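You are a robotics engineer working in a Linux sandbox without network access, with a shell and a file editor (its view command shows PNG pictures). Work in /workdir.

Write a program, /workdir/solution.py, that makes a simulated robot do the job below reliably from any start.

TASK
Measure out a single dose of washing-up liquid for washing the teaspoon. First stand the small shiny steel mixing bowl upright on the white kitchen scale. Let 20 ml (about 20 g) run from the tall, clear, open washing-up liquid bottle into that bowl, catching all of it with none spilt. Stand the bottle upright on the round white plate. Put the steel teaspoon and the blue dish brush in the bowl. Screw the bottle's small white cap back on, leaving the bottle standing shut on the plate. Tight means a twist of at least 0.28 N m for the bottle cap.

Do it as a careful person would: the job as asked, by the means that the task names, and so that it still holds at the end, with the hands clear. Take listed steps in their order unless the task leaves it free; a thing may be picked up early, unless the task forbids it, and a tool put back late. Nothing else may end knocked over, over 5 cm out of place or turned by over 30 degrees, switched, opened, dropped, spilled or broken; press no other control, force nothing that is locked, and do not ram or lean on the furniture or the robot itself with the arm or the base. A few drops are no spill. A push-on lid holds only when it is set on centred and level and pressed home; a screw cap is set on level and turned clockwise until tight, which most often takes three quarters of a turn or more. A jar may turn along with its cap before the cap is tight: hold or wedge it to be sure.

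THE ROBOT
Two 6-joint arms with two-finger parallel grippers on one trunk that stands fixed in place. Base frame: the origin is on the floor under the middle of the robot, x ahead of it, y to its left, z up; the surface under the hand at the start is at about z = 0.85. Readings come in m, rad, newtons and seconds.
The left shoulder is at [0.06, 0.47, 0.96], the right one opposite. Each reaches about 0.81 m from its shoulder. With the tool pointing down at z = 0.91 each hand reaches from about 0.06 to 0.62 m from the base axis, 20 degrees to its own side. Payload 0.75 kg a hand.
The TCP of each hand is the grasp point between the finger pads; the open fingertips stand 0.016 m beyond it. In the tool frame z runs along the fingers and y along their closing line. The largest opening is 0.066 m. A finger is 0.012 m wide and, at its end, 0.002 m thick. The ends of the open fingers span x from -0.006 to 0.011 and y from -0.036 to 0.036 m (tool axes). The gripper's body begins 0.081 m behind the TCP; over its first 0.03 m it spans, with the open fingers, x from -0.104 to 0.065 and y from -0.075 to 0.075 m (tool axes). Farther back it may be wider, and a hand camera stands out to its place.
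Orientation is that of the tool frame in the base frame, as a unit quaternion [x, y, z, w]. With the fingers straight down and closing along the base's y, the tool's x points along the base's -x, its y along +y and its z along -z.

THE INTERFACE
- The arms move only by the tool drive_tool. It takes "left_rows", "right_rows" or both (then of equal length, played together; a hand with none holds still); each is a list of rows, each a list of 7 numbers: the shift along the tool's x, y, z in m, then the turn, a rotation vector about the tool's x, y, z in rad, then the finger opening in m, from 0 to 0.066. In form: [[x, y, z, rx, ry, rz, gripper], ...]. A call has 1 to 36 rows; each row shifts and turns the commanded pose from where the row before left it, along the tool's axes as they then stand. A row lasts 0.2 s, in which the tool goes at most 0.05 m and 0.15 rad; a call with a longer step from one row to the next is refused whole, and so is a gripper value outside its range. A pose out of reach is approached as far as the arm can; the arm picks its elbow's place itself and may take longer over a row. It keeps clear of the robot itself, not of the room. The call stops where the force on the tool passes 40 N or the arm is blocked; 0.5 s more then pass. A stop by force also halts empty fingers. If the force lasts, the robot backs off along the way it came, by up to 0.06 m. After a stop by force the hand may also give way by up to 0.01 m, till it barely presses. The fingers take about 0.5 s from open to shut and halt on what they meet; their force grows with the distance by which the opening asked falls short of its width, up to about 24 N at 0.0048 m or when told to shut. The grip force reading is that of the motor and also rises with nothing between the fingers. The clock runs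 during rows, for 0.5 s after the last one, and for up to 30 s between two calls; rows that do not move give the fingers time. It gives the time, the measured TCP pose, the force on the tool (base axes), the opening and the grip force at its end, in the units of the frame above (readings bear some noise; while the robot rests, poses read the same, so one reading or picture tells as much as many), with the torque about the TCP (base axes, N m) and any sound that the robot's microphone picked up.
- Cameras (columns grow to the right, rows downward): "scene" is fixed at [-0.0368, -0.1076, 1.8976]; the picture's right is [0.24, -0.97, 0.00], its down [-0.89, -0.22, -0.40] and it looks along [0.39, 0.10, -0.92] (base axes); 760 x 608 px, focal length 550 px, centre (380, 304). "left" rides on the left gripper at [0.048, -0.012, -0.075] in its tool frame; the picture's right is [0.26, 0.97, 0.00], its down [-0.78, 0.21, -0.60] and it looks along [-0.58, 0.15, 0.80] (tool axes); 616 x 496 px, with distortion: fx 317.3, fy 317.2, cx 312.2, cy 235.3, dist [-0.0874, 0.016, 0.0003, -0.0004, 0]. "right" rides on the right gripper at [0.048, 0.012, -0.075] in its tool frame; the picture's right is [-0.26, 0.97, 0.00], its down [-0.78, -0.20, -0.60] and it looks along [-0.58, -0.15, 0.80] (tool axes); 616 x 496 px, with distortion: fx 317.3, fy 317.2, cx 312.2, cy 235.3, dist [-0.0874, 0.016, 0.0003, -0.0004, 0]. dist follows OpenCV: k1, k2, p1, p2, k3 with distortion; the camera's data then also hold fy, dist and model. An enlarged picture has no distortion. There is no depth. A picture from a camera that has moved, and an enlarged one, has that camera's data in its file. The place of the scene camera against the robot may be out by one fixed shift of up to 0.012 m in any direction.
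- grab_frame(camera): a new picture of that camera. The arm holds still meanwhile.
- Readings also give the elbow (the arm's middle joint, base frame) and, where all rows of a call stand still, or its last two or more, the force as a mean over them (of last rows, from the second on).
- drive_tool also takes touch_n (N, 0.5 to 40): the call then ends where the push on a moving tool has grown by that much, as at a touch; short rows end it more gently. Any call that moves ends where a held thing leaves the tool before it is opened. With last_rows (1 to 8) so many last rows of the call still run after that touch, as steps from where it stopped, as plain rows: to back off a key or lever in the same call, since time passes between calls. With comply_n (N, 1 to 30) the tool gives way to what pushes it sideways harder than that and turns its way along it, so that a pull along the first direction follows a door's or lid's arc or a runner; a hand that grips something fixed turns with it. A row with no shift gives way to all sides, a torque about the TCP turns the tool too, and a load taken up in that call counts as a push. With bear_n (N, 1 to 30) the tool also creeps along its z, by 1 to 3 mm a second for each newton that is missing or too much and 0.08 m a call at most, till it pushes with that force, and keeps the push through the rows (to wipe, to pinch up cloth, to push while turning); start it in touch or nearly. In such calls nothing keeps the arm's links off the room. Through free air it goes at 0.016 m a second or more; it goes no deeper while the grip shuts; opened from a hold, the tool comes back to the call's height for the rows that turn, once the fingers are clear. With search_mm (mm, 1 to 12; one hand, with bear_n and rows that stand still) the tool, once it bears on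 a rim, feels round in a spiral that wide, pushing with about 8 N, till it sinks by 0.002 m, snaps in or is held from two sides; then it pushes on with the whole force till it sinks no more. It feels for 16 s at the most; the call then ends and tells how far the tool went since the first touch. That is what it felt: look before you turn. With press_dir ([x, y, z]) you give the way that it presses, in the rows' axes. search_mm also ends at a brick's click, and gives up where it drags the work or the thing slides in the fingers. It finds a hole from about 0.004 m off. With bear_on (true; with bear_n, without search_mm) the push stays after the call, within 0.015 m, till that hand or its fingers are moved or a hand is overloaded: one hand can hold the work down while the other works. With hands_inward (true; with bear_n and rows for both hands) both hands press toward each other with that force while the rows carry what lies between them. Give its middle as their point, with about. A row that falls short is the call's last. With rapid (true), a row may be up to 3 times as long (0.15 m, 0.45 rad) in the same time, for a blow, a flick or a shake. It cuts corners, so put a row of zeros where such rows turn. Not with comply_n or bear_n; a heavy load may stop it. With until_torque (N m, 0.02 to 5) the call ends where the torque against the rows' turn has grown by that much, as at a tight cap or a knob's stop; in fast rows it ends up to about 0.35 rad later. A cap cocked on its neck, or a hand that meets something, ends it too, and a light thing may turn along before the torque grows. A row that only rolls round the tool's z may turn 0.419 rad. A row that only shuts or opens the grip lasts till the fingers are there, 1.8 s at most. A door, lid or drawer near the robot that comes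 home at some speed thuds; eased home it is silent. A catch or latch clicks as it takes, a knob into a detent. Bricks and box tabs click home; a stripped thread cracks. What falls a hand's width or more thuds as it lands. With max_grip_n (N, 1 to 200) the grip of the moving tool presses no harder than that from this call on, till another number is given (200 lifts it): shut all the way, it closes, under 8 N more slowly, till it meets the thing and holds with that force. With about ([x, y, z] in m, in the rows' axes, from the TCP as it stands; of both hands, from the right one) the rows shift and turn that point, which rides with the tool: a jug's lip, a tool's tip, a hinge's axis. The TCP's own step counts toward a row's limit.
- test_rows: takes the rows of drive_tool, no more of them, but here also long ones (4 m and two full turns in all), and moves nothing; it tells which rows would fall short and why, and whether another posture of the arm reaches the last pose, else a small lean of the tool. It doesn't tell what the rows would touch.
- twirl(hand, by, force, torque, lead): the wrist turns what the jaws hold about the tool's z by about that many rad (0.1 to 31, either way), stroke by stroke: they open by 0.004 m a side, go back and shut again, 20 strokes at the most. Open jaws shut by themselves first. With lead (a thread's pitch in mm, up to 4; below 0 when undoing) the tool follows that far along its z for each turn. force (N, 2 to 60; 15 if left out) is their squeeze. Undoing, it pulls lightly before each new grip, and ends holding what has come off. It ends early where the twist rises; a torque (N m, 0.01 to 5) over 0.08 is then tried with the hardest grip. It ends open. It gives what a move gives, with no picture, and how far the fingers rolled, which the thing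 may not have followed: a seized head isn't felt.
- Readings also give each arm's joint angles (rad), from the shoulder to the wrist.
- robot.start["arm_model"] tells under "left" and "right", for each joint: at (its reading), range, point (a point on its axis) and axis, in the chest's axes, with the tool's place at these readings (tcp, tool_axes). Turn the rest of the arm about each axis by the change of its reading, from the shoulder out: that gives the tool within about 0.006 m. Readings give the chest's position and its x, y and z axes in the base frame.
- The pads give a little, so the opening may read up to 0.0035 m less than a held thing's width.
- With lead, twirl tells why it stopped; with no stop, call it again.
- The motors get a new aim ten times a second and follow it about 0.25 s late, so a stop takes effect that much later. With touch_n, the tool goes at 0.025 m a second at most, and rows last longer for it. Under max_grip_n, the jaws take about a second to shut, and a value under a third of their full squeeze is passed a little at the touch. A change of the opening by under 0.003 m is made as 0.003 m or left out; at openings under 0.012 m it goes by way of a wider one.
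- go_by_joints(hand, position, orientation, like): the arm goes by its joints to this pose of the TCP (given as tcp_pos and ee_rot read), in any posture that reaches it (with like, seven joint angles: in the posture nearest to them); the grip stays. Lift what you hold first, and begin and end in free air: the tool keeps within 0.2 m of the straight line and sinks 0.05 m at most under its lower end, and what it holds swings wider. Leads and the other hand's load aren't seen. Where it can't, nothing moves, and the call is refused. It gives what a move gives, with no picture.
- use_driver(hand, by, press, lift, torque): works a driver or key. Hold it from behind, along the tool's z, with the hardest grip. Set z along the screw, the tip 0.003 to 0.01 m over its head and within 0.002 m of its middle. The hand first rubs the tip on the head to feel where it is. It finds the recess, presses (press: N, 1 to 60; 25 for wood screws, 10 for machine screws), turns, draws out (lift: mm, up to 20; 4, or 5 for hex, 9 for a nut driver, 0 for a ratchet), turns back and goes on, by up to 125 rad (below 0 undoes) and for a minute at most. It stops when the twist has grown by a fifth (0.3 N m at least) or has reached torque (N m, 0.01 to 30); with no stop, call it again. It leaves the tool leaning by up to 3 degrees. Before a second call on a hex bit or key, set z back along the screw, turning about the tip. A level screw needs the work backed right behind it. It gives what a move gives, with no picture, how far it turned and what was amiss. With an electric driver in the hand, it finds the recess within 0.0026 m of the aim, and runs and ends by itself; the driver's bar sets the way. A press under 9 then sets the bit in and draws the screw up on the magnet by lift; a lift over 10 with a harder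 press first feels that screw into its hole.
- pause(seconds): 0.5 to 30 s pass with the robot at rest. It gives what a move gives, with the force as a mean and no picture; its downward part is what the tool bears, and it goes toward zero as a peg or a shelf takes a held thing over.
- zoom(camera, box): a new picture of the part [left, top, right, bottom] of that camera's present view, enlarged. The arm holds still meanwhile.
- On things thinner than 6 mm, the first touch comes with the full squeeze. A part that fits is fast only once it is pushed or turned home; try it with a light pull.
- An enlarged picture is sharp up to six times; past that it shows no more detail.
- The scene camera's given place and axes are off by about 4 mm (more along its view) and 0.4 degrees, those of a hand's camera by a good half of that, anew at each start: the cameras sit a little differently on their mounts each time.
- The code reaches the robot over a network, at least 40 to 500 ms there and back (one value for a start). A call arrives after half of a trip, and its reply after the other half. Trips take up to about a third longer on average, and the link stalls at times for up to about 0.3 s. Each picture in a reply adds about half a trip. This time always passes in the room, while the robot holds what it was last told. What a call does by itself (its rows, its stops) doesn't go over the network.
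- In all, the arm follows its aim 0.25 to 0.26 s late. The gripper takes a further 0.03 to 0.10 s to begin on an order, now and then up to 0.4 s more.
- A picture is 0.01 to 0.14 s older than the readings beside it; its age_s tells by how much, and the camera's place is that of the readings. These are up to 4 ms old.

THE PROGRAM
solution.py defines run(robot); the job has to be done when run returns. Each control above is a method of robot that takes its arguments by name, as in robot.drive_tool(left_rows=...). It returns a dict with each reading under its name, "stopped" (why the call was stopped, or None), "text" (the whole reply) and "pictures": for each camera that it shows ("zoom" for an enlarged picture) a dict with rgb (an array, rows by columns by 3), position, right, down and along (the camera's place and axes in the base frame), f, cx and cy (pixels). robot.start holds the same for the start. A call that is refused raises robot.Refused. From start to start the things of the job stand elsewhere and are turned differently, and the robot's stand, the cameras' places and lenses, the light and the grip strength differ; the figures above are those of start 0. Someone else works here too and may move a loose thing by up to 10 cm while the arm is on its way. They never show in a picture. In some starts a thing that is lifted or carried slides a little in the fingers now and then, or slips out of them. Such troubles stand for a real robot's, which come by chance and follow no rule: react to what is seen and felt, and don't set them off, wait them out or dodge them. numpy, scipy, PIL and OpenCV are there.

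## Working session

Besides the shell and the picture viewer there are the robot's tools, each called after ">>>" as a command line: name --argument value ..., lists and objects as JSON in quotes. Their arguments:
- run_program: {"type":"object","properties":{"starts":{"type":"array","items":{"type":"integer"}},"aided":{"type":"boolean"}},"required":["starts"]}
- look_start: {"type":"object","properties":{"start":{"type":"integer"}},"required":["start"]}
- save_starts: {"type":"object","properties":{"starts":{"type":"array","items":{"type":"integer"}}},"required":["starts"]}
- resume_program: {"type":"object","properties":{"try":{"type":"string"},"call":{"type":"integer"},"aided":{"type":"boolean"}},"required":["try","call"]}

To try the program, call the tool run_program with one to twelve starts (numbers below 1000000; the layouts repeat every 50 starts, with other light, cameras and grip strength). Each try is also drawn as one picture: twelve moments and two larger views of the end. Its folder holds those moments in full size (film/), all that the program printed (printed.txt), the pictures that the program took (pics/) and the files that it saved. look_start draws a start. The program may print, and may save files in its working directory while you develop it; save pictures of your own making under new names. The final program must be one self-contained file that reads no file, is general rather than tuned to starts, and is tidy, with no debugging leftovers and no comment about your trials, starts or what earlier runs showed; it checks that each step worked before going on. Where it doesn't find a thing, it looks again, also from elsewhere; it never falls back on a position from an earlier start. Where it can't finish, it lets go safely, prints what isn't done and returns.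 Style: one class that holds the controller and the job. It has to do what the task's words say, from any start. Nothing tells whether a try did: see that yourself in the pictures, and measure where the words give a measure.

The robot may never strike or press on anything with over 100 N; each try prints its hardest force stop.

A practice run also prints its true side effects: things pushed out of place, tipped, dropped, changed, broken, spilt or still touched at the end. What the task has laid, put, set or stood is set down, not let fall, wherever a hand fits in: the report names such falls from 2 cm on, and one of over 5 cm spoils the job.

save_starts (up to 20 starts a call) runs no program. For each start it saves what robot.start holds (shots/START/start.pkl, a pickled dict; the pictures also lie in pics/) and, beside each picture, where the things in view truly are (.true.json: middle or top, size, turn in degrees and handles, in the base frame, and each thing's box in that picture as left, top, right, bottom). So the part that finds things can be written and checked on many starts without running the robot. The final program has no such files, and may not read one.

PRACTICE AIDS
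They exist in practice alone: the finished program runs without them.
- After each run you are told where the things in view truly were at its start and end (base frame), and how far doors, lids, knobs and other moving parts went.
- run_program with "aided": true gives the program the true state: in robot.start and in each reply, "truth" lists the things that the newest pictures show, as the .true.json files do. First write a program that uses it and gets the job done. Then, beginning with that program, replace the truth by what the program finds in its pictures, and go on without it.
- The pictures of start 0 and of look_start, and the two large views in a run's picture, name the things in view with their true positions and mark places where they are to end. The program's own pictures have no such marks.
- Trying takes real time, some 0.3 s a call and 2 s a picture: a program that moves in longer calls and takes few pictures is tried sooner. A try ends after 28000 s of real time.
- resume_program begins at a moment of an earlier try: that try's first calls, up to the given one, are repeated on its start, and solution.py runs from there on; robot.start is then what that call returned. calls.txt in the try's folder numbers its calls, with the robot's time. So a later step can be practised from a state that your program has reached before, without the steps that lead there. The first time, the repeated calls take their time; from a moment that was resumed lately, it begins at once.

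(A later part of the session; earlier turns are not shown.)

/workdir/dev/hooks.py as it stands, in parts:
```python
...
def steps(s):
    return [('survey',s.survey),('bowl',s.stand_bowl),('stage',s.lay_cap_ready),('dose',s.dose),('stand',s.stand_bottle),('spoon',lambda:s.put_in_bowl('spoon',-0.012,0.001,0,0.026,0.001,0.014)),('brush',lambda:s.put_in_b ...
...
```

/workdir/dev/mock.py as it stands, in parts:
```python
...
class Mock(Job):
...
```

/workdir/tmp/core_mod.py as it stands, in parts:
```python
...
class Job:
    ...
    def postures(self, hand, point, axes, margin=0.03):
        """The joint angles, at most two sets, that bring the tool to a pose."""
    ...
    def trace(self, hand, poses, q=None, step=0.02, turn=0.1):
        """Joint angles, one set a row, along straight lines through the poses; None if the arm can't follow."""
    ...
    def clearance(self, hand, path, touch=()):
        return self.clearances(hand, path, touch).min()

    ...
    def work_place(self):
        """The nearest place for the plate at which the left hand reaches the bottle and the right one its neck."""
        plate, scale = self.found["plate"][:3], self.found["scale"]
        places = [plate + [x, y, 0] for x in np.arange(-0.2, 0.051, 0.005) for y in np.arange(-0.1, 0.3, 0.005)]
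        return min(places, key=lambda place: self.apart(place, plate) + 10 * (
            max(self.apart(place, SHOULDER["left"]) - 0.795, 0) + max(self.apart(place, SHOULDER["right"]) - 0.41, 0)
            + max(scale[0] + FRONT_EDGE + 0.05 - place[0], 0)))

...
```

```bash
cd /workdir; cat src/f_job.py
```

```text
    # ------------------------------------------------------------------ the steps of the job

    def survey(self):
        """Find the things and calibrate the cameras and the arms."""
        for name in ("scale", "plate", "bottle", "bowl"):
            self.find(name)
        self.obstacles["rest"] = [(*self.spot(self.found["scale"], [x, y, 0])[:2], radius, COUNTER + height)
                                  for x, y, radius, height in TAKEN]
        for hand in HANDS:
            self.park(hand)
        self.draw_map()
        for hand in HANDS:
            self.calibrate(hand)
            self.park(hand)
        for name in BALLS:
            self.find(name)

    def stand_bowl(self):
        """Take the bowl by its rim and stand it on the scale."""
        def grips(bowl):
            toward = self.bearing(SHOULDER["left"] - bowl[:3])
            for swing, roll in itertools.product(np.arange(-60, 61, 15) * DEG, (-90 * DEG, 90 * DEG)):
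                axes = self.tool(toward + swing + np.pi, 78 * DEG, roll)
                point = bowl[:3] + 0.099 * self.heading(toward + swing) + 0.09 * UP
                yield 0.3 * abs(swing), [(point - 0.06 * axes[:, 2], axes), (point, axes)]

        def settings():
            for aside, yaw in itertools.product((0, 0.008, 0.016, 0.022), np.arange(-60, 61, 15) * DEG):
                point, axes = self.holding_at("left", self.spot(self.found["scale"], [0, aside, PAN_HEIGHT]), self.found["bowl"][3] + yaw)
                yield 25 * aside + 0.2 * abs(yaw), [(point + 0.04 * UP, axes), (point, axes)]

        if self.find("bowl")[2] == COUNTER:
            self.move("left", *self.reach_for("left", "bowl", grips, 0.05), step=0.012, within=0.002)
            self.lift("left", "bowl", 0.06, 0.003, 0.016)
            over, (point, axes) = self.choose("left", settings(), ["scale"], from_here=True)[1]
            self.move("left", over, step=0.015)
            self.check_grip("left", "bowl", 0.003, 0.016)
            self.lower("left", point, axes, 0.009, 0.001, 0.003)
            self.let_go("left", 0.045)
            self.withdraw("left", -0.06 * axes[:, 2])
            self.park("left")
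        if self.apart(self.find("bowl"), self.found["scale"]) > 0.032:
            raise RuntimeError("the bowl isn't on the scale")

    def work_place(self):
        """The nearest place for the plate at which the left hand reaches the bottle and the right one its neck."""
        plate, scale = self.found["plate"][:3], self.found["scale"]
        places = [plate + [x, y, 0] for x in np.arange(-0.2, 0.051, 0.005) for y in np.arange(-0.1, 0.3, 0.005)]
        return min(places, key=lambda place: self.apart(place, plate) + 10 * (
            max(self.apart(place, SHOULDER["left"]) - 0.795, 0) + max(self.apart(place, SHOULDER["right"]) - 0.41, 0)
            + max(scale[0] + FRONT_EDGE + 0.05 - place[0], 0)))

    def cap_grips(self, cap, pitches=(90,)):
        toward = self.bearing(cap[:3] - SHOULDER["right"])
        for pitch, swing in itertools.product(pitches, np.array([0, -20, 20, -45, 45, -90, 90]) * DEG):
            axes = self.tool(toward + swing, pitch * DEG)
            point = cap[:3] + (0.003 + self.tip_depth(axes, 0.033)) * UP
            point -= (point[2] - cap[2] - 0.014) * np.tan((90 - pitch) * DEG) * self.heading(toward + swing)
            yield 0.02 * (90 - pitch) + 0.2 * abs(swing), [(point + 0.055 * UP, axes), (point, axes)]

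    def lay_cap_ready(self):
        """Move the cap to where the right hand can take it from above once the bottle stands on the plate."""
        plate, work, scale = self.find("plate")[:3], self.work_place(), self.found["scale"]
        away = self.heading(self.bearing(plate - work)) * (0.2 if self.apart(plate, work) > 0.005 else 0)
        lane = np.linspace(work, plate + away, 12)

        def handy(point):
            swing = self.wrap(self.bearing(point - SHOULDER["right"]) - self.bearing(work - SHOULDER["right"]))
            return (0.3 < self.apart(point, SHOULDER["right"]) < 0.54 and swing < -0.33
                    and min(self.apart(point, other) for other in lane) > 0.135)

        def settings():
            cap = self.found["cap"]
            for x, y in itertools.product(np.arange(FRONT_EDGE + 0.06, FREE_DEPTH, 0.02), np.arange(-0.85, -0.25, 0.02)):
                target = self.spot(scale, [x, y, 0])
                if handy(target) and all(self.apart(target, post) > post[2] + 0.08 for post in self.obstacles["rest"]):
                    swing = self.bearing(target - SHOULDER["right"]) - self.bearing(cap[:3] - SHOULDER["right"])
                    point, axes = self.holding_at("right", target, cap[3] + swing)
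                    yield 5 * self.apart(target, cap), [(point + 0.05 * UP, axes), (point, axes)]

        if handy(self.find("cap")[:3]):
            return
        grips = self.reach_for("right", "cap", lambda cap: self.cap_grips(cap, (90, 80, 70, 60, 50)), OPEN)
        self.move("right", *grips, step=0.012, within=0.0015)
        self.lift("right", "cap", 0.05, 0.026, 0.036)
        over, (point, axes) = self.choose("right", settings(), ["counter"], from_here=True)[1]
        self.move("right", over)
        self.check_grip("right", "cap", 0.026, 0.036)
        self.lower("right", point, axes, 0.006, 0.002, 0.002)
        self.let_go("right", OPEN)
        self.withdraw("right", 0.055 * UP)
        self.find_again("cap", "right")
        self.park("right")

    def body_grips(self, bottle):
        for azimuth, height in itertools.product(bottle[3] + np.array([0, np.pi]), (0.15, 0.165)):
            axes = self.tool(azimuth, 0)
            point = bottle[:3] + height * UP + 0.004 * axes[:, 2]
            yield 20 * (height - 0.15), [(point - 0.095 * axes[:, 2], axes), (point, axes), (point + 0.06 * UP, axes)]

    def turn_bottle(self, yaw):
        """Turn the standing bottle by its neck until its length lies along yaw."""
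        def grips(bottle):
            neck, angle = bottle[:3] + (BOTTLE_HEIGHT - 0.009) * UP, self.wrap(yaw - bottle[3], np.pi)
            toward = self.bearing(neck - SHOULDER["right"])
            for swing in np.arange(-40, 41, 10) * DEG:
                first, last = (self.tool(toward + swing + share * angle, 0) for share in (-0.5, 0.5))
                yield 0.3 * abs(swing), [(neck - 0.07 * first[:, 2], first), (neck, first), (neck, last), (neck - 0.07 * last[:, 2], last)]

        ready, first, last, clear = self.reach_for("right", "bottle", grips, OPEN, lambda q: q[4] < 0)
        self.move("right", ready, first, step=0.012, within=0.0015)
        self.fingers("right", 0)
        self.check_grip("right", "bottle", 0.018, 0.036)
        self.move("right", last, step=0.006, free=False)
        self.fingers("right", OPEN)
        self.note("bottle", np.r_[self.found["bottle"][:3], yaw])
        self.move("right", clear, step=0.012, free=False)
        self.park("right")
        self.find("bottle")

    def take_bottle(self):
        """Take the bottle across its narrow side, having turned it first if that can't be reached."""
        def roll_free(q):
            return q[4] < 0

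        for _ in range(3):
            bottle = self.find("bottle")
            try:
                ready, grip, _ = self.reach_for("right", "bottle", self.body_grips, OPEN, roll_free)
            except RuntimeError:
                self.turn_bottle(self.bearing(self.found["bottle"][:3] - SHOULDER["right"]))
                continue
            self.move("right", ready, grip, step=0.012, within=0.002)
            return self.lift("right", "bottle", 0.06, 0.032, 0.047)
        raise RuntimeError("the bottle can't be taken")

    def watch_scale(self):
        """Point the left hand's camera at the display."""
        def stations():
            for side in (38, 25, 50, 10):
                toward = self.found["scale"][3] - side * DEG
                point = self.spot(self.found["scale"], DISPLAY) - 0.164 * self.heading(toward) + 0.16 * UP
                yield 0.01 * abs(side - 38), [(point, self.tool(toward, 80 * DEG))]

        self.grip["left"] = OPEN
        self.travel("left", self.choose("left", stations())[0])
        return self.grab("left")

    def dose(self):
        """Tip the bottle over the bowl in short dips, each a little further, until the scale shows the dose."""
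        def pourings(bowl):
            length = BOTTLE_HEIGHT + self.held["right"][1][0] * -1
            for azimuth in np.arange(-10, 61, 5) * DEG:
                point = bowl[:3] - (length + 0.025) * self.heading(azimuth + np.pi / 2) + 0.185 * UP
                poses = [(point + 0.01 * UP, self.tool(azimuth, 0))] + [(point, self.tool(azimuth, 0, -tilt * DEG)) for tilt in (70, 118)]
                yield abs(azimuth - 15 * DEG), poses

        if "right" not in self.held:
            self.take_bottle()
        upright, tipped, _ = self.choose("right", pourings(self.find_again("bowl", "scene")), from_here=True)[1]
        view = self.watch_scale()
        if self.empty_weight is None:
            self.empty_weight = self.weigh(view)
        self.move("right", upright, step=0.015)
        self.move("right", tipped, within=0.003)
        tilt, poured, level = 78 * DEG, self.weigh(view) - self.empty_weight, self.joints("right")[5] + 70 * DEG
        while poured < DOSE and tilt < 117 * DEG:
            self.check_grip("right", "bottle", 0.032, 0.047)
            dip, rest = (np.r_[self.joints("right")[:5], level - angle] for angle in (tilt, tilt - 4 * DEG))
            self.follow("right", self.sweep(self.joints("right"), dip, 0.08) + [dip] * 5 + [rest] * 3, free=False)
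            gained = self.weigh(view) - self.empty_weight - poured
            poured += gained
            wanted = np.clip((DOSE - poured) / 2.5, 0.8, 4)
            tilt += DEG * (0.4 * (wanted ** 0.67 - max(gained, 0) ** 0.67) + 0.06 * gained)
            self.dosed(tilt, gained, poured)
        self.move("right", tipped, free=False)
        self.ask("pause", seconds=1.5)
        self.move("right", upright, free=False)
        poured = self.weigh(view) - self.empty_weight
        self.park("left")
        if poured < DOSE - 1:
            raise RuntimeError(f"only {poured} g ran from the bottle")

    def stand_bottle(self):
        """Stand the bottle in the middle of the plate, its length toward the left arm as far as that goes."""
        def settings(plate):
            wanted = self.bearing(self.work_place() - SHOULDER["left"])
            for yaw in np.arange(-180, 180, 5) * DEG:
                point, axes = self.holding_at("right", plate[:3] + PLATE_FLOOR * UP, yaw)
                yield 2 * abs(self.wrap(yaw - wanted, np.pi)), [(point + 0.06 * UP, axes), (point, axes)]

        if self.find("bottle")[2] == COUNTER if "right" not in self.held else False:
            self.take_bottle()
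        if "right" in self.held:
            for _ in range(4):
                planned = self.found["plate"]
                over, (point, axes) = self.choose("right", settings(planned), ["plate", "counter"], from_here=True)[1]
                self.move("right", over, step=0.015)
                if self.apart(self.find_again("plate", "scene"), planned) < 0.008:
                    break
            self.check_grip("right", "bottle", 0.032, 0.047)
            self.lower("right", point, axes, 0.012, 0.016)
            self.let_go("right", OPEN)
            self.withdraw("right", -0.085 * axes[:, 2], 0.17 * UP)
            self.park("right")
        if self.apart(self.find("bottle"), self.find("plate")) > 0.025:
            raise RuntimeError("the bottle isn't on the plate")

    def layings(self, bowl):
        """Ways to lay what the left hand holds in the bowl; the deeper it lies, the better."""
        _, offset, turn = self.held["left"]
        balls, count = self.gripper("left"), len(self.load["left"])
        draws = np.random.default_rng(0).uniform([-np.pi, -0.3, -1, -0.08, -0.03], [np.pi, 0.8, 1, 0.04, 0.03], (40000, 5))
        axes = Rotation.from_euler("ZYX", draws[:, :3]).as_matrix() @ turn.T
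        points = Rotation.from_euler("z", draws[:, :1]).apply(np.c_[draws[:, 3:], 0 * draws[:, 0]]) - axes @ offset
        middles = points[:, None] + balls[:, :3] @ axes.transpose(0, 2, 1)
        across, wall = np.linalg.norm(middles[..., :2], axis=2), np.linspace(0, BOWL_RADIUS, 200)
        needs = []
        for k, radius in enumerate(balls[:, 3] + np.where(np.arange(len(balls)) < count + 2, 0.003, 0.009)):
            far = np.linspace(0, 0.2, 200)[:, None]
            rests = np.interp(wall, *BOWL_INSIDE) + np.sqrt((radius ** 2 - (far - wall) ** 2).clip(0))
            needs.append(np.interp(across[:, k], far[:, 0], (rests * (np.abs(far - wall) < radius)).max(1)) - middles[:, k, 2])
        points[:, 2] += np.max(needs, axis=0)
        costs = 60 * (2 * np.max(needs, axis=0) - np.max(needs[:count], axis=0) + middles[:, :count, 2].mean(1))
        points += bowl[:3]
        good = (across[:, count - 1] < 0.09) & ((across[:, :count] < BOWL_RADIUS) | (middles[:, :count, 0] > 0.02)).all(1)
        good &= np.linalg.norm(points + 0.05 * UP - HAND * axes[:, :, 2] - SHOULDER["left"], axis=1) < 0.615
        for k in np.nonzero(good)[0]:
            back = 0.05 * UP - 0.03 * self.heading(self.bearing(bowl[:3] - SHOULDER["left"]))
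            yield costs[k], [(points[k] + back + 0.03 * UP, axes[k]), (points[k] + 0.015 * UP, axes[k]), (points[k], axes[k])]

    def put_in_bowl(self, name, along, above, slant, opening, least, most):
        """Take the spoon or the brush by its handle and lay it in the bowl."""
        def grips(thing):
            for end, lean, cant in itertools.product((0, np.pi), np.arange(-30, 31, 10) * DEG, np.arange(-24, 25, 6) * DEG):
                axes = self.tool(thing[3] + end, np.pi / 2 - lean) @ self.turn([cant, 0, 0])
                tips = self.spot(thing, [along, 0, 0.008])
                point = self.at_height(tips - 0.008 * axes[:, 2] - 0.002 * axes[:, 0], COUNTER + above + self.tip_depth(axes, opening))
                yield 2 * abs(lean * np.cos(end) - slant) + 3 * abs(cant) + 2 * (slant * np.cos(end) < 0), [(point + 0.055 * UP, axes), (point, axes)]

        self.find(name)
        ready, (point, axes) = self.reach_for("left", name, grips, OPEN)
        self.grip["left"] = opening
        self.move("left", ready, (point + 0.008 * UP, axes), step=0.012)
        self.lower("left", point, axes, 0.006, 0.0005, 0.002)
        self.lift("left", name, 0.06, least, most)
        for _ in range(4):
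            planned = self.found["bowl"]
            q, poses = self.choose("left", self.layings(planned), ["bowl"])
            self.travel("left", q)
            if self.apart(self.find_again("bowl", "left"), planned) < 0.006:
                break
        self.check_grip("left", name, least, most)
        self.move("left", *poses, step=0.01, within=0.003)
        balls = self.body("left", self.joints("left"))[:len(self.load["left"])]
        self.let_go("left", self.gap("left") + 0.016)
        del self.obstacles[name]
        self.move("left", *poses[1::-1], step=0.012, free=False)
        self.obstacles[name] = [(x, y, radius + 0.03, z + radius + 0.01) for x, y, z, radius in balls]
        self.park("left")

    def slide_plate(self, target):
        """Push the plate, with the bottle on it, to a place with the two fingertips of the right hand."""
        def pushes(plate):
            toward = self.bearing(target - plate[:3])
            for pitch, roll in itertools.product((75, 68, 60, 52), (0, np.pi)):
                axes = self.tool(toward, pitch * DEG, roll)
                behind = (0.006 + self.tip_depth(axes, OPEN)) * UP - (0.102 + 0.01 * np.cos(pitch * DEG)) * self.heading(toward)
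                start = plate[:3] + behind - 0.015 * self.heading(toward)
                yield 0.02 * (75 - pitch), [(start + 0.05 * UP, axes), (start, axes), (plate[:3] + behind, axes)]

        *approach, (point, axes) = self.reach_for("right", "plate", pushes, OPEN)
        way = target - self.found["plate"][:3]
        self.move("right", *approach, step=0.012, within=0.003)
        self.move("right", (point + way, axes), step=0.005, free=False)
        for name in ("plate", "bottle"):
            self.note(name, self.found[name] + [*way, 0])
        back = -0.02 * self.heading(self.bearing(way))
        self.move("right", (point + way + back, axes), (point + way + back + 0.05 * UP, axes), step=0.012)
        self.park("right")
        if self.apart(self.find("plate"), self.find("bottle")) > 0.03:
            raise RuntimeError("the bottle has left the middle of the plate")

    def bring_plate_near(self):
        """Bring the bottle on its plate within reach of both hands, its length toward the left one."""
        self.find("plate")
        if self.plate_home is None:
            self.plate_home = self.found["plate"][:3]
        for _ in range(3):
            if self.apart(self.work_place(), self.found["plate"]) < 0.008:
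                break
            self.slide_plate(self.work_place())
        for _ in range(2):
            bottle = self.find("bottle")
            wanted = self.bearing(bottle[:3] - SHOULDER["left"])
            if abs(self.wrap(bottle[3] - wanted, np.pi)) < 24 * DEG:
                break
            self.turn_bottle(wanted)

    def steady_bottle(self):
        """Hold the standing bottle with the left hand."""
        def grips(bottle):
            toward = self.bearing(bottle[:3] - SHOULDER["left"])
            askew = self.wrap(bottle[3] - toward, np.pi)
            for share, short in itertools.product((1, 0.75, 0.5, 0.25), (0, 0.005, 0.01, 0.015)):
                axes = self.tool(toward + share * askew, 0)
                point = bottle[:3] + 0.125 * UP - short * axes[:, 2]
                yield 3 * (1 - share) * abs(askew) + 30 * short, [(point - 0.085 * axes[:, 2], axes), (point, axes)]

        self.move("left", *self.reach_for("left", "bottle", grips, OPEN, lambda q: abs(q[3]) < 1.7), step=0.008)
        self.fingers("left", 0)
        self.check_grip("left", "bottle", 0.032, 0.047)

    def set_cap_on(self):
        """Fetch the cap and let it down over the neck."""
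        self.move("right", *self.reach_for("right", "cap", self.cap_grips, OPEN), step=0.012, within=0.001)
        self.lift("right", "cap", 0.05, 0.026, 0.036)
        mouth = self.found["bottle"][:3] + BOTTLE_HEIGHT * UP
        axes = self.tool(self.bearing(mouth - SHOULDER["right"]), np.pi / 2, -2.85)
        beside = mouth + 0.018 * UP - axes @ (self.held["right"][1] + [0.03, 0, 0])
        self.travel("right", self.choose("right", [(0, [(beside, axes)])], ["bottle"])[0])
        mouth, offset = self.find_mouth(mouth), self.find_held_cap()
        point = mouth - axes @ offset
        self.move("right", (point + 0.014 * UP, axes), step=0.01)
        self.move("right", (point + 0.005 * UP, axes), step=0.005, within=0.0007)
        self.lower("right", point - CAP_DEPTH * UP, axes, CAP_DEPTH + 0.002, 0.009, 0.003)
        if self.pose("right")[0][2] > point[2] - CAP_DEPTH + 0.006:
            self.move("right", (point + 0.014 * UP, axes), step=0.006, free=False)
            raise RuntimeError("the cap doesn't go over the neck")
        self.cap_on = True

    def tighten_cap(self):
        """Turn the cap clockwise until the twist is well past tight or the fingers slip on it."""
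        twists, step = [], 0.3
        while self.joints("right")[5] < 2.7:
            q = self.joints("right")
            self.follow("right", self.sweep(q, q + [0, 0, 0, 0, 0, step], 0.1), free=False)
            twists.append(self.reading["right_ft_torque"][2])
            twist = np.array(twists) - np.median(twists[:6])
            self.twisted(twist)
            if twist[-1] > 0.08:
                step = 0.07
            if twist[-1] > TIGHT + 0.09 or (twist.max() > 0.15 and twist.argmax() < len(twist) - 2):
                break
        self.cap_tight = twist.max() > TIGHT + 0.02

    def shut_bottle(self):
        self.bring_plate_near()
        self.steady_bottle()
        self.set_cap_on()
        self.tighten_cap()
        self.held.pop("right")
        self.load["right"] = np.zeros((0, 4))
        self.fingers("right", OPEN)
        self.note("bottle", self.found["bottle"])
        axes = self.pose("right")[1]
        self.withdraw("right", 0.045 * UP, 0.02 * UP + 0.05 * axes[:, 0], 0.02 * UP - 0.05 * axes[:, 0])
        self.park("right")
        self.fingers("left", OPEN)
        self.withdraw("left", -0.085 * self.pose("left")[1][:, 2])
        self.park("left")
        self.find("bottle")

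    def return_plate(self):
        for _ in range(3):
            if self.apart(self.find("plate"), self.plate_home) < 0.02:
                return
            self.slide_plate(self.plate_home)
        raise RuntimeError("the plate isn't back in its place")
```

```bash
cd /workdir; cat dev/hooks.py dev/mock.py dev/x7.py dev/off.py; cat mo.py
```

```text
import pickle, time, os, json
np.set_printoptions(precision=4, suppress=True, linewidth=220)
class Dev(Job):
    def __init__(s, robot, state=None):
        s.lf=open('log.txt','w'); s.nv=0; s.truth={}; s.t0=time.time(); s.ncall=0
        if state:
            s.robot=robot; s.reading=dict(robot.start); s.restore('/workdir/runs/'+state+'.pkl')
            if not hasattr(s,'cameras'):
                st=pickle.load(open('/workdir/shots/5/start.pkl','rb')); s.reading=st; s.cameras={n:Job.view(s,n,p) for n,p in st['pictures'].items()}; s.reading=dict(robot.start)
        else: super().__init__(robot); s.note_truth(robot.start)
    @property
    def sc(s): return s.cameras['scene']
    def log(s,*a):
        print('[%d %.1f r%.0f]'%(s.ncall,s.reading['time_s'],time.time()-s.t0),*a,file=s.lf); s.lf.flush()
    def note_truth(s,o):
        t=o.get('truth') or []
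        if isinstance(t,dict): t=t.get('things',[])
        s.now={a['name']:a for a in t}; s.truth.update(s.now)
    def ask(s,control,**k):
        o=super().ask(control,**k); s.ncall+=1
        if control in('grab_frame','zoom'): s.note_truth(o)
        extra={a:b for a,b in k.items() if not a.endswith('rows') and a not in('position','orientation','like','box','camera')}
        if o.get('stopped') or (extra and control not in('go_by_joints','pause')): s.log('   call',control,extra,'stopped:',o.get('stopped'),'|',' ; '.join(l for l in o['text'].split('\n') if not l.startswith(('left_','right_','time_s','chest','truth')))[:400])
        return o
    def view(s,camera,picture):
        v=super().view(camera,picture); s.nv+=1; v['n']=s.nv; v['file']='v%03d_%s.pkl'%(s.ncall,camera)
        if picture is (s.robot.start.get('pictures') or {}).get(camera): return v
        pickle.dump(dict(view=v,errors=s.errors.copy(),truth=getattr(s,'now',None),all=dict(getattr(s,'truth',{})),found=dict(s.found),reading={k:a for k,a in s.reading.items() if k not in('pictures','arm_model','text','truth')}),open('v%03d_%s.pkl'%(s.ncall,camera),'wb'))
        return v
    def state(s,h,aim=None):
        p,R=s.pose(h); L=s.reading
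        e='' if aim is None else 'err %s %s'%(((p-aim[0])*1e3).round(1),(s.turn_vector(R@aim[1].T)/DEG).round(1))
        return '%s p %s %s q %s F %s T %s gap %.4f %.0f'%(h[0],p,e,s.joints(h).round(2),L[h+'_wrist_force'],L[h+'_ft_torque'],L[h+'_finger_gap'],L[h+'_grasp_force'])
    def drive(s,h,path,*a,**k):
        r=super().drive(h,path,*a,**k); s.log('  drive',len(path),s.state(h,s.forward(h,path[-1]))); return r
    def choose(s,h,options,*a,**k):
        t=time.time(); options=list(options)
        try: q,poses=super().choose(h,options,*a,**k)
        except RuntimeError: s.log('  choose NONE of',len(options),'%.1fs'%(time.time()-t)); raise
        s.log('  choose cost %.2f best %.2f'%(next(c for c,p in options if p is poses),min(c for c,p in options)),len(options),'q',q.round(2),'room %.3f'%s.clearance(h,s.trace(h,poses,q),a[0] if a else ()),'%.1fs'%(time.time()-t)); return q,poses
    def fingers(s,h,o,**k):
        super().fingers(h,o,**k); s.log('  fingers',o,s.state(h))
    def learn_from(s,v):
        t=time.time(); r=super().learn_from(v); e=s.errors; k=6+12*HANDS.index(v['camera'])
        s.log('learn',v['camera'],r,[(len(a[1]),round(float(np.abs(s.mark_misses(a,e)).mean()),2)) for a in s.sightings[-4:]] if r else '','scene',(e[:3]/DEG).round(2),(e[3:6]*1e3).round(1),'zeros',(e[k:k+6]/DEG).round(2),'mount',(e[k+6:k+9]/DEG).round(2),(e[k+9:k+12]*1e3).round(1),'%.1fs'%(time.time()-t)); return r
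    def T(s,name):
        return next(v for k,v in s.truth.items() if k==name)
    def tr(s,name,cam='scene'):
        s.grab(cam); t=s.now.get(name); s.log('TRUTH',{k:v for k,v in (t or {}).items() if k not in('size',)}); return t
    def save(s,name):
        d={k:v for k,v in s.__dict__.items() if k not in('robot','lf','reading','t0')}
        pickle.dump(d,open('state_%s.pkl'%name,'wb')); s.log('SAVED',name,'at call',s.ncall)
    def restore(s,path):
        s.__dict__.update(pickle.load(open(path,'rb')))
NAMES={'scale':'kitchen scale pan','plate':'side plate','bowl':'steel mixing bowl','bottle':'washing-up liquid bottle','cap':'bottle cap','spoon':'teaspoon','brush':'dish brush'}
def true_place(s,name):
    t=s.truth.get(NAMES[name])
    if t is None and name=='cap': return true_place(s,'scale')+[0,-0.3,0,0]
    c=t.get('centre') or t['top']
    return np.r_[c[:2],s.floor(name,c),0 if name in('scale','plate','bowl','cap') else t['yaw']*DEG]
def case(s,kind,name,view,near,got=None):
    with open('cases.pkl','ab') as f: pickle.dump(dict(kind=kind,name=name,file=view['file'],near=near,truth=s.truth.get(NAMES.get(name)),fresh=NAMES.get(name) in s.now,true=true_place(s,name) if name in NAMES else None,held=dict(s.held),got=got),f)
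class Truth(Dev):
    def search(s,name,view):
        case(s,'search',name,view,None); return true_place(s,name)
    def locate(s,name,view,near):
        case(s,'locate',name,view,near); p=true_place(s,name)
        if s.apart(p,near)>0.015: s.log('MOVED',name,near,p); return None
        return p
    def find_mouth(s,mouth):
        v=s.grab('right'); z=s.enlarge(v,mouth,0.03); case(s,'mouth','bottle',v,mouth); case(s,'mouthzoom','bottle',z,mouth)
        s.grab('scene'); return np.r_[true_place(s,'bottle')[:2],mouth[2]]
    def find_held_cap(s):
        v=s.grab('right'); case(s,'heldcap','cap',v,None); p,R=s.pose('right'); o=R.T@(np.array(s.truth['bottle cap']['centre'])-0.022*UP-p); s.log('held cap',o,s.held['right'][1]); return np.r_[o[:2],s.held['right'][1][2]]
def tell(s,*names):
    s.grab('scene'); s.log('TRUTH',[(n,[s.now.get(NAMES[n],{}).get(k) for k in('centre','yaw','tilt')]) for n in names])
Dev.dosed=lambda s,tilt,gained,poured: s.log('DOSE next %.2f gained %s poured %s'%(tilt/DEG,gained,poured),'q6 %.4f'%s.joints('right')[5])
def twisted(s,tw):
    s.log('TWIST %.3f left %.3f'%(tw[-1],s.reading['left_ft_torque'][2]))
    if tw[-1]>0.06: s.grab('right'); a=s.now.get('bottle cap',{}); b=s.now.get(NAMES['bottle'],{}); s.log('   cap',[a.get(k) for k in('centre','yaw','tilt')],'bottle',[b.get(k) for k in('centre','yaw','tilt')])
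Dev.twisted=twisted
def steps(s):
    return [('survey',s.survey),('bowl',s.stand_bowl),('stage',s.lay_cap_ready),('dose',s.dose),('stand',s.stand_bottle),('spoon',lambda:s.put_in_bowl('spoon',-0.012,0.001,0,0.026,0.001,0.014)),('brush',lambda:s.put_in_bowl('brush',-0.01,0.007,-20*DEG,0.045,0.008,0.028)),('shut',s.shut_bottle),('back',s.return_plate)]
def play(s,first=None,skip=(),last=None):
    import traceback
    L=steps(s); names=[n for n,_ in L]
    for n,f in L[names.index(first) if first else 0:]:
        if n in skip: continue
        s.log('==== STEP',n)
        try: f()
        except Exception as e:
            s.log('FAILED',n,traceback.format_exc()); print('failed in',n,repr(e)[:120]); return
        s.save(n)
        if n==last: break
    print('done')
"""kinematic mock: checks that the planning works on the saved layouts"""
from dev.off import *
import traceback
NAMES={'scale':'kitchen scale pan','plate':'side plate','bowl':'steel mixing bowl','bottle':'washing-up liquid bottle','cap':'bottle cap','spoon':'teaspoon','brush':'dish brush'}
WIDTH={'bowl':0.0104,'bottle':0.04,'cap':0.032,'spoon':0.005,'brush':0.016}
class Mock(Job):
    def __init__(s,i,shake=0):
        super().__init__(NoRobot(load(i))); s.W={}; s.rep=[]; s.nrows=0; s.w=173; s.target=None; s.touchy=()
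        T={t['name']:t for t in truth(i)}
        for n,m in NAMES.items():
            if m in T: t=T[m]; s.W[n]=np.r_[(t.get('centre') or t['top'])[:2],COUNTER,0 if n in('scale','plate','bowl','cap') else t['yaw']*DEG]
        s.W['cap']=s.W['scale']+[0,-0.3,0,0]
        if shake:
            g=np.random.default_rng(i+100*shake); n=['bowl','bottle','cap','spoon','brush','plate'][g.integers(6)]
            for _ in range(200):
                p=s.W[n]+np.r_[g.uniform(.04,.1)*s.heading(g.uniform(0,6.3)),0]; b=np.array(BALLS[n]); c=s.spot(p,b[:,:3])
                ok=p[0]>s.W['scale'][0]+FRONT_EDGE+(.05 if n in('bowl','plate') else .02) and (c[:,0]+b[:,3]).max()<s.W['scale'][0]+.09
                for m in s.W:
                    if m!=n: o=np.array(BALLS[m]); d=s.spot(s.W[m],o[:,:3]); ok&=(np.linalg.norm(c[:,None,:2]-d[:,:2],axis=2)-b[:,3:]-o[:,3]).min()>0.01 and s.apart(p,s.W[m])>.05
                if ok: s.W[n]=p; s.rep.append('moved:'+n); break
    def ask(s,c,**k): return {'stopped':None}
    def drive(s,h,path,free=True,caution=1):
        q=path[-1]; s.nrows+=len(path)+4; s.reading[h+'_joint angles']=np.insert(q,2,0); s.reading[h+'_tcp_pos']=s.forward(h,q)[0]
        s.reading['right_ft_torque']=[0,0,0.08+np.clip(s.joints('right')[5]-1.4,0,.37)]
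    def settle(s,*a,**k): pass
    def fingers(s,h,o,**k):
        s.grip[h]=o; s.reading[h+'_finger_gap']=o
        if o==0: s.reading[h+'_finger_gap']=0.026 if s.target=='bottle' and s.pose(h)[0][2]>1.1 else WIDTH[s.target]
    def lower(s,h,p,R,*a): s.move(h,(p,R))
    def reach_for(s,h,n,*a): s.target=n; return super().reach_for(h,n,*a)
    def grab(s,c): return None
    def enlarge(s,*a): return None
    def draw_map(s): pass
    def calibrate(s,h): pass
    def note(s,n,p): s.W[n]=p; return super().note(n,p)
    def search(s,n,v): return s.W[n]
    def locate(s,n,v,near): return s.W[n]
    def weigh(s,v): return s.w
    def dosed(s,*a): s.w+=5
    def twisted(s,*a): pass
    def find_mouth(s,m): return m
    def find_held_cap(s): return s.held['right'][1]
    def turn_bottle(s,y): s.rep.append('TURN'); super().turn_bottle(y)
    def slide_plate(s,t): s.rep.append('SLIDE%.0f'%(100*s.apart(t,s.found['plate']))); super().slide_plate(t)
    def choose(s,h,options,touch=(),*a,**k):
        options=list(options); t=time.time(); q,poses=super().choose(h,options,touch,*a,**k); path=s.trace(h,poses,q); room=s.clearance(h,path,touch)
        c=next(c for c,p in options if p is poses)-min(c for c,p in options); who=traceback.extract_stack()[-2].name; who=s.target if who=='reach_for' else who
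        if who=='put_in_bowl' and s.held: s.rep.append('%s+%.0fmm z%.0f r%.0f'%(s.held[h][0],c/60*1e3,1e3*(s.body(h,path[-1])[:len(s.load[h]),2].mean()-.868),room*1e3))
        elif room<0.0055 or c>0.9 or time.time()-t>4: s.rep.append('%s(c%.1f r%.0f %.0fs)'%(who,c,room*1e3,time.time()-t))
        return q,poses
def steps(s):
    return [('survey',s.survey),('bowl',s.stand_bowl),('stage',s.lay_cap_ready),('dose',s.dose),('stand',s.stand_bottle),('spoon',lambda:s.put_in_bowl('spoon',-0.012,0.001,0,0.026,0.001,0.014)),('brush',lambda:s.put_in_bowl('brush',-0.01,0.007,-20*DEG,0.045,0.008,0.028)),('shut',s.shut_bottle),('back',s.return_plate)]
def one(a):
    i,shake=a; s=Mock(i,shake); t=time.time()
    for n,f in steps(s):
        try: f()
        except Exception as e:
            s.rep.append('FAIL in %s: %s @%s'%(n,e,'>'.join(f.name for f in traceback.extract_tb(e.__traceback__)[1:] if f.name not in('choose','<lambda>')))); break
    return '%2d %3.0fs rows %4d '%(i,time.time()-t,s.nrows)+' '.join(s.rep)
if __name__=='__main__':
    from multiprocessing import Pool
    shake=int(os.environ.get('SHAKE',0)); L=list(map(int,sys.argv[1:])) or range(40)
    with Pool(2) as p:
        for r in p.imap(one,[(i,shake) for i in L]): print(r,flush=True)
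def run(robot):
    play(Truth(robot))
"""offline helpers: a Job without a robot"""
import sys,glob,pickle,numpy as np,cv2,os,time
sys.path.insert(0,'/workdir')
from tools_mont import load,truth,mont
src=''.join(open(f).read() for f in sorted(glob.glob('/workdir/src/[a-y]_*.py')))
open('/workdir/tmp/core_mod.py','w').write(src); sys.path.insert(0,'/workdir/tmp')
from core_mod import *
np.set_printoptions(precision=4, suppress=True, linewidth=220)
class NoRobot:
    class Refused(Exception): pass
    def __init__(s,start): s.start=start
def job(i=0): return Job(NoRobot(load(i)))
def P(f): return pickle.load(open(f,'rb'))
def show(im,name='m'): cv2.imwrite('/workdir/tmp/%s.png'%name,np.ascontiguousarray(im[...,::-1] if im.ndim==3 else im))
#!/usr/bin/env python3
import sys, cv2, numpy as np, os
cols=int(sys.argv[1]); sc=float(sys.argv[2]); ims=[]
for f in sys.argv[3:]:
    im=cv2.imread(f); im=cv2.resize(im,None,fx=sc,fy=sc,interpolation=cv2.INTER_AREA if sc<1 else cv2.INTER_CUBIC)
    cv2.putText(im,os.path.basename(f)[:-4],(4,14),0,0.5,(0,255,255),1); ims.append(im)
h=max(i.shape[0] for i in ims); w=max(i.shape[1] for i in ims); rows=(len(ims)+cols-1)//cols
M=np.zeros((rows*h,cols*w,3),np.uint8)
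for k,im in enumerate(ims): M[k//cols*h:k//cols*h+im.shape[0],k%cols*w:k%cols*w+im.shape[1]]=im
cv2.imwrite('/workdir/tmp/m.png',M)
```

View /workdir/start0/pics/000_scene.png

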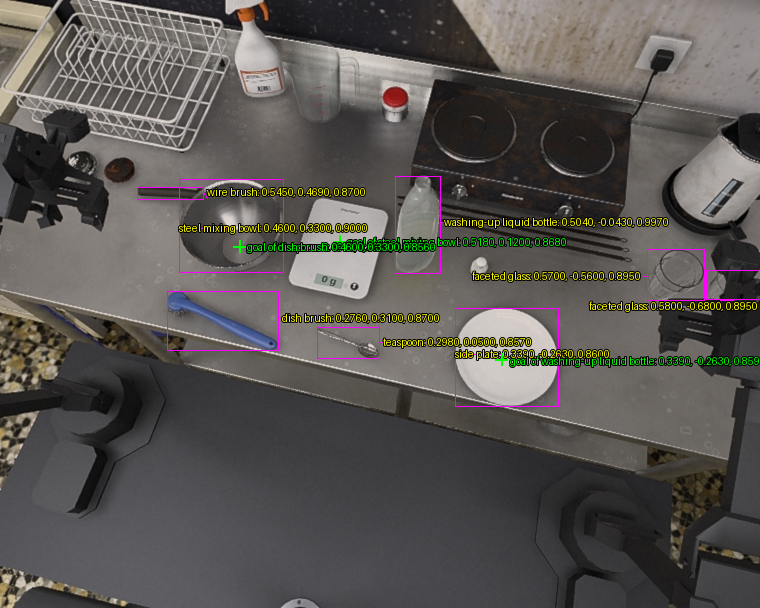

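```bash
cd /workdir; time ./py dev/mock.py 0 1 5 11 2>&1 | tail -10
```

```text
 0   6s rows 1346 TURN spoon+1mm z30 r17 brush+18mm z95 r18
 1   4s rows  833 spoon+0mm z60 r9 brush+40mm z117 r14 SLIDE18 FAIL in shut: the right arm has no way to do it @shut_bottle>bring_plate_near>slide_plate>slide_plate>reach_for>reach_for
 5   6s rows 1413 spoon+3mm z36 r14 brush+12mm z89 r18 SLIDE2 SLIDE2
11   4s rows  840 spoon(c1.0 r20 0s) spoon+3mm z61 r11 brush+40mm z117 r18 SLIDE8 FAIL in shut: the right arm has no way to do it @shut_bottle>bring_plate_near>slide_plate>slide_plate>reach_for>reach_for
real	0m10.987s
user	0m20.135s
sys	0m0.373s
```

```bash
cd /workdir; cat > tmp/dbg.py <<'E'
from dev.mock import *
def blame(s,h,path,touch):
    out=[]
    full=dict(s.obstacles)
    for n in list(full)+[None]:
        s.obstacles={n:full[n]} if n else {}
        balls=None
        r=s.clearance(h,path,touch); out.append((n,round(r*1e3)))
    s.obstacles=full
    return [o for o in out if o[1]<8]
class M(Mock):
    def choose(s,h,options,touch=(),*a,**k):
        options=sorted(options,key=lambda o:o[0]); who=traceback.extract_stack()[-2].name
        if (who=='put_in_bowl' and s.held) or (who=='reach_for' and s.target=='plate'):
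            print('---',who,s.target,len(options))
            for c,poses in options[:10]:
                r=[]
                for q in s.postures(h,*poses[0]):
                    path=s.trace(h,poses,q,.03,.2)
                    r.append(None if path is None else (blame(s,h,path,touch),round(min(p[2] for p in path),2)))
                print('%.2f'%c,poses[-1][0],poses[-1][1][:,2].round(2),r)
        return Mock.choose(s,h,options,touch,*a,**k)
s=M(int(sys.argv[1]))
print({k:v.round(3) for k,v in s.W.items()})
try:
    for n,f in steps(s): f()
except Exception as e: print(e)
print({k:v.round(3) for k,v in s.W.items()}, s.work_place())
E
./py tmp/dbg.py 1
```

```text
{'scale': array([0.618, 0.07 , 0.85 , 0.   ]), 'plate': array([ 0.504, -0.39 ,  0.85 ,  0.   ]), 'bowl': array([0.56, 0.28, 0.85, 0.  ]), 'bottle': array([ 0.663, -0.125,  0.85 , -2.897]), 'spoon': array([ 0.386, -0.039,  0.85 ,  0.838]), 'brush': array([ 0.367,  0.188,  0.85 , -1.536]), 'cap': array([ 0.618, -0.23 ,  0.85 ,  0.   ])}
--- put_in_bowl spoon 3264
3.58 [0.5924 0.0806 0.9424] [ 0.42 -0.29 -0.86] [([], np.float64(0.75))]
3.62 [0.5892 0.0809 0.9385] [ 0.34 -0.22 -0.92] [([], np.float64(0.41))]
3.65 [0.5964 0.0985 0.9372] [ 0.39 -0.11 -0.91] [([('bowl', 7)], np.float64(0.43)), ([('bowl', 7)], np.float64(0.43))]
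3.75 [0.612  0.0962 0.9499] [ 0.44 -0.2  -0.88] [([], np.float64(0.48))]
3.76 [0.5967 0.0952 0.9495] [ 0.54 -0.08 -0.84] [([], np.float64(0.73)), ([], np.float64(0.73))]
3.80 [0.5915 0.0789 0.9467] [ 0.44 -0.26 -0.86] [([], np.float64(0.73))]
3.85 [0.6049 0.0744 0.9508] [ 0.53 -0.15 -0.84] [([], np.float64(0.54)), ([], np.float64(0.54))]
3.87 [0.5974 0.0775 0.9486] [ 0.31 -0.43 -0.85] [([], np.float64(0.65)), ([], np.float64(0.65))]
3.87 [0.597  0.0735 0.9516] [ 0.25 -0.45 -0.86] [([], np.float64(0.42)), ([], np.float64(0.42))]
3.89 [0.6051 0.0744 0.9529] [ 0.44 -0.24 -0.87] [([], np.float64(0.4))]
--- put_in_bowl brush 1881
4.61 [0.6465 0.0211 0.966 ] [ 0.57 -0.6  -0.56] [([('scale', 6), ('spoon', -10)], np.float64(0.65)), ([('scale', 6), ('spoon', -10)], np.float64(0.65))]
4.64 [0.6715 0.0537 0.9662] [ 0.74 -0.33 -0.59] [([('scale', 7), ('spoon', -10)], np.float64(0.53)), ([('scale', 7), ('spoon', -10)], np.float64(0.53))]
4.64 [0.6549 0.0257 0.9668] [ 0.58 -0.56 -0.59] [([('scale', 6), ('spoon', -10)], np.float64(0.49)), ([('scale', 6), ('spoon', -10)], np.float64(0.49))]
4.70 [0.6723 0.0593 0.9667] [ 0.59 -0.56 -0.58] [([('spoon', -10)], np.float64(0.59))]
4.72 [0.6704 0.0838 0.9676] [ 0.79 -0.14 -0.6 ] [([('spoon', -10)], np.float64(0.59)), ([('spoon', -10)], np.float64(0.59))]
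4.74 [0.6726 0.0644 0.9683] [ 0.8  -0.26 -0.54] [([('scale', 7), ('spoon', -10)], np.float64(0.67)), ([('scale', 7), ('spoon', -10)], np.float64(0.67))]
4.75 [0.6605 0.028  0.969 ] [ 0.6  -0.56 -0.57] [([('scale', 6), ('spoon', -10)], np.float64(0.51)), ([('scale', 6), ('spoon', -10)], np.float64(0.51))]
4.75 [0.6686 0.0447 0.9677] [ 0.76 -0.3  -0.57] [([('spoon', -10)], np.float64(0.47))]
4.76 [0.6265 0.0223 0.967 ] [ 0.48 -0.67 -0.56] [([('spoon', -10)], np.float64(0.78)), ([('spoon', -10)], np.float64(0.78))]
4.78 [0.6647 0.059  0.968 ] [ 0.74 -0.22 -0.63] [([('spoon', -10)], np.float64(0.32)), ([('spoon', -10)], np.float64(0.32))]
--- reach_for plate 8
0.00 [ 0.5634 -0.4761  0.8743] [-0.15  0.21 -0.97] [([('bottle', -15)], np.float64(0.92)), ([('bottle', -15)], np.float64(0.92))]
0.00 [ 0.5634 -0.4761  0.873 ] [-0.15  0.21 -0.97] [([('rest', -22)], np.float64(0.92)), ([('rest', -22)], np.float64(0.92))]
0.14 [ 0.564  -0.4771  0.875 ] [-0.21  0.31 -0.93] [([('rest', -1), ('bottle', 1)], np.float64(0.78)), ([('rest', -1), ('bottle', 1)], np.float64(0.78))]
0.14 [ 0.564  -0.4771  0.8731] [-0.21  0.31 -0.93] [([('rest', -34)], np.float64(0.78)), ([('rest', -34)], np.float64(0.78))]
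0.30 [ 0.5647 -0.4781  0.8754] [-0.28  0.41 -0.87] [([('rest', -12)], np.float64(0.57))]
0.30 [ 0.5647 -0.4781  0.8729] [-0.28  0.41 -0.87] [([('rest', -36)], np.float64(0.58))]
0.46 [ 0.5654 -0.479   0.8754] [-0.35  0.51 -0.79] []
0.46 [ 0.5654 -0.479   0.8723] [-0.35  0.51 -0.79] []
the right arm has no way to do it
{'scale': array([0.618, 0.07 , 0.85 , 0.   ]), 'plate': array([ 0.504, -0.39 ,  0.85 ,  0.   ]), 'bowl': array([ 0.618,  0.07 ,  0.868, -0.262]), 'bottle': array([ 0.504, -0.39 ,  0.856,  2.094]), 'spoon': array([0.601, 0.085, 0.85 , 1.326]), 'brush': array([ 0.634,  0.108,  0.85 , -2.547]), 'cap': array([ 0.41 , -0.5  ,  0.85 , -0.492])} [ 0.404 -0.245  0.85 ]
```

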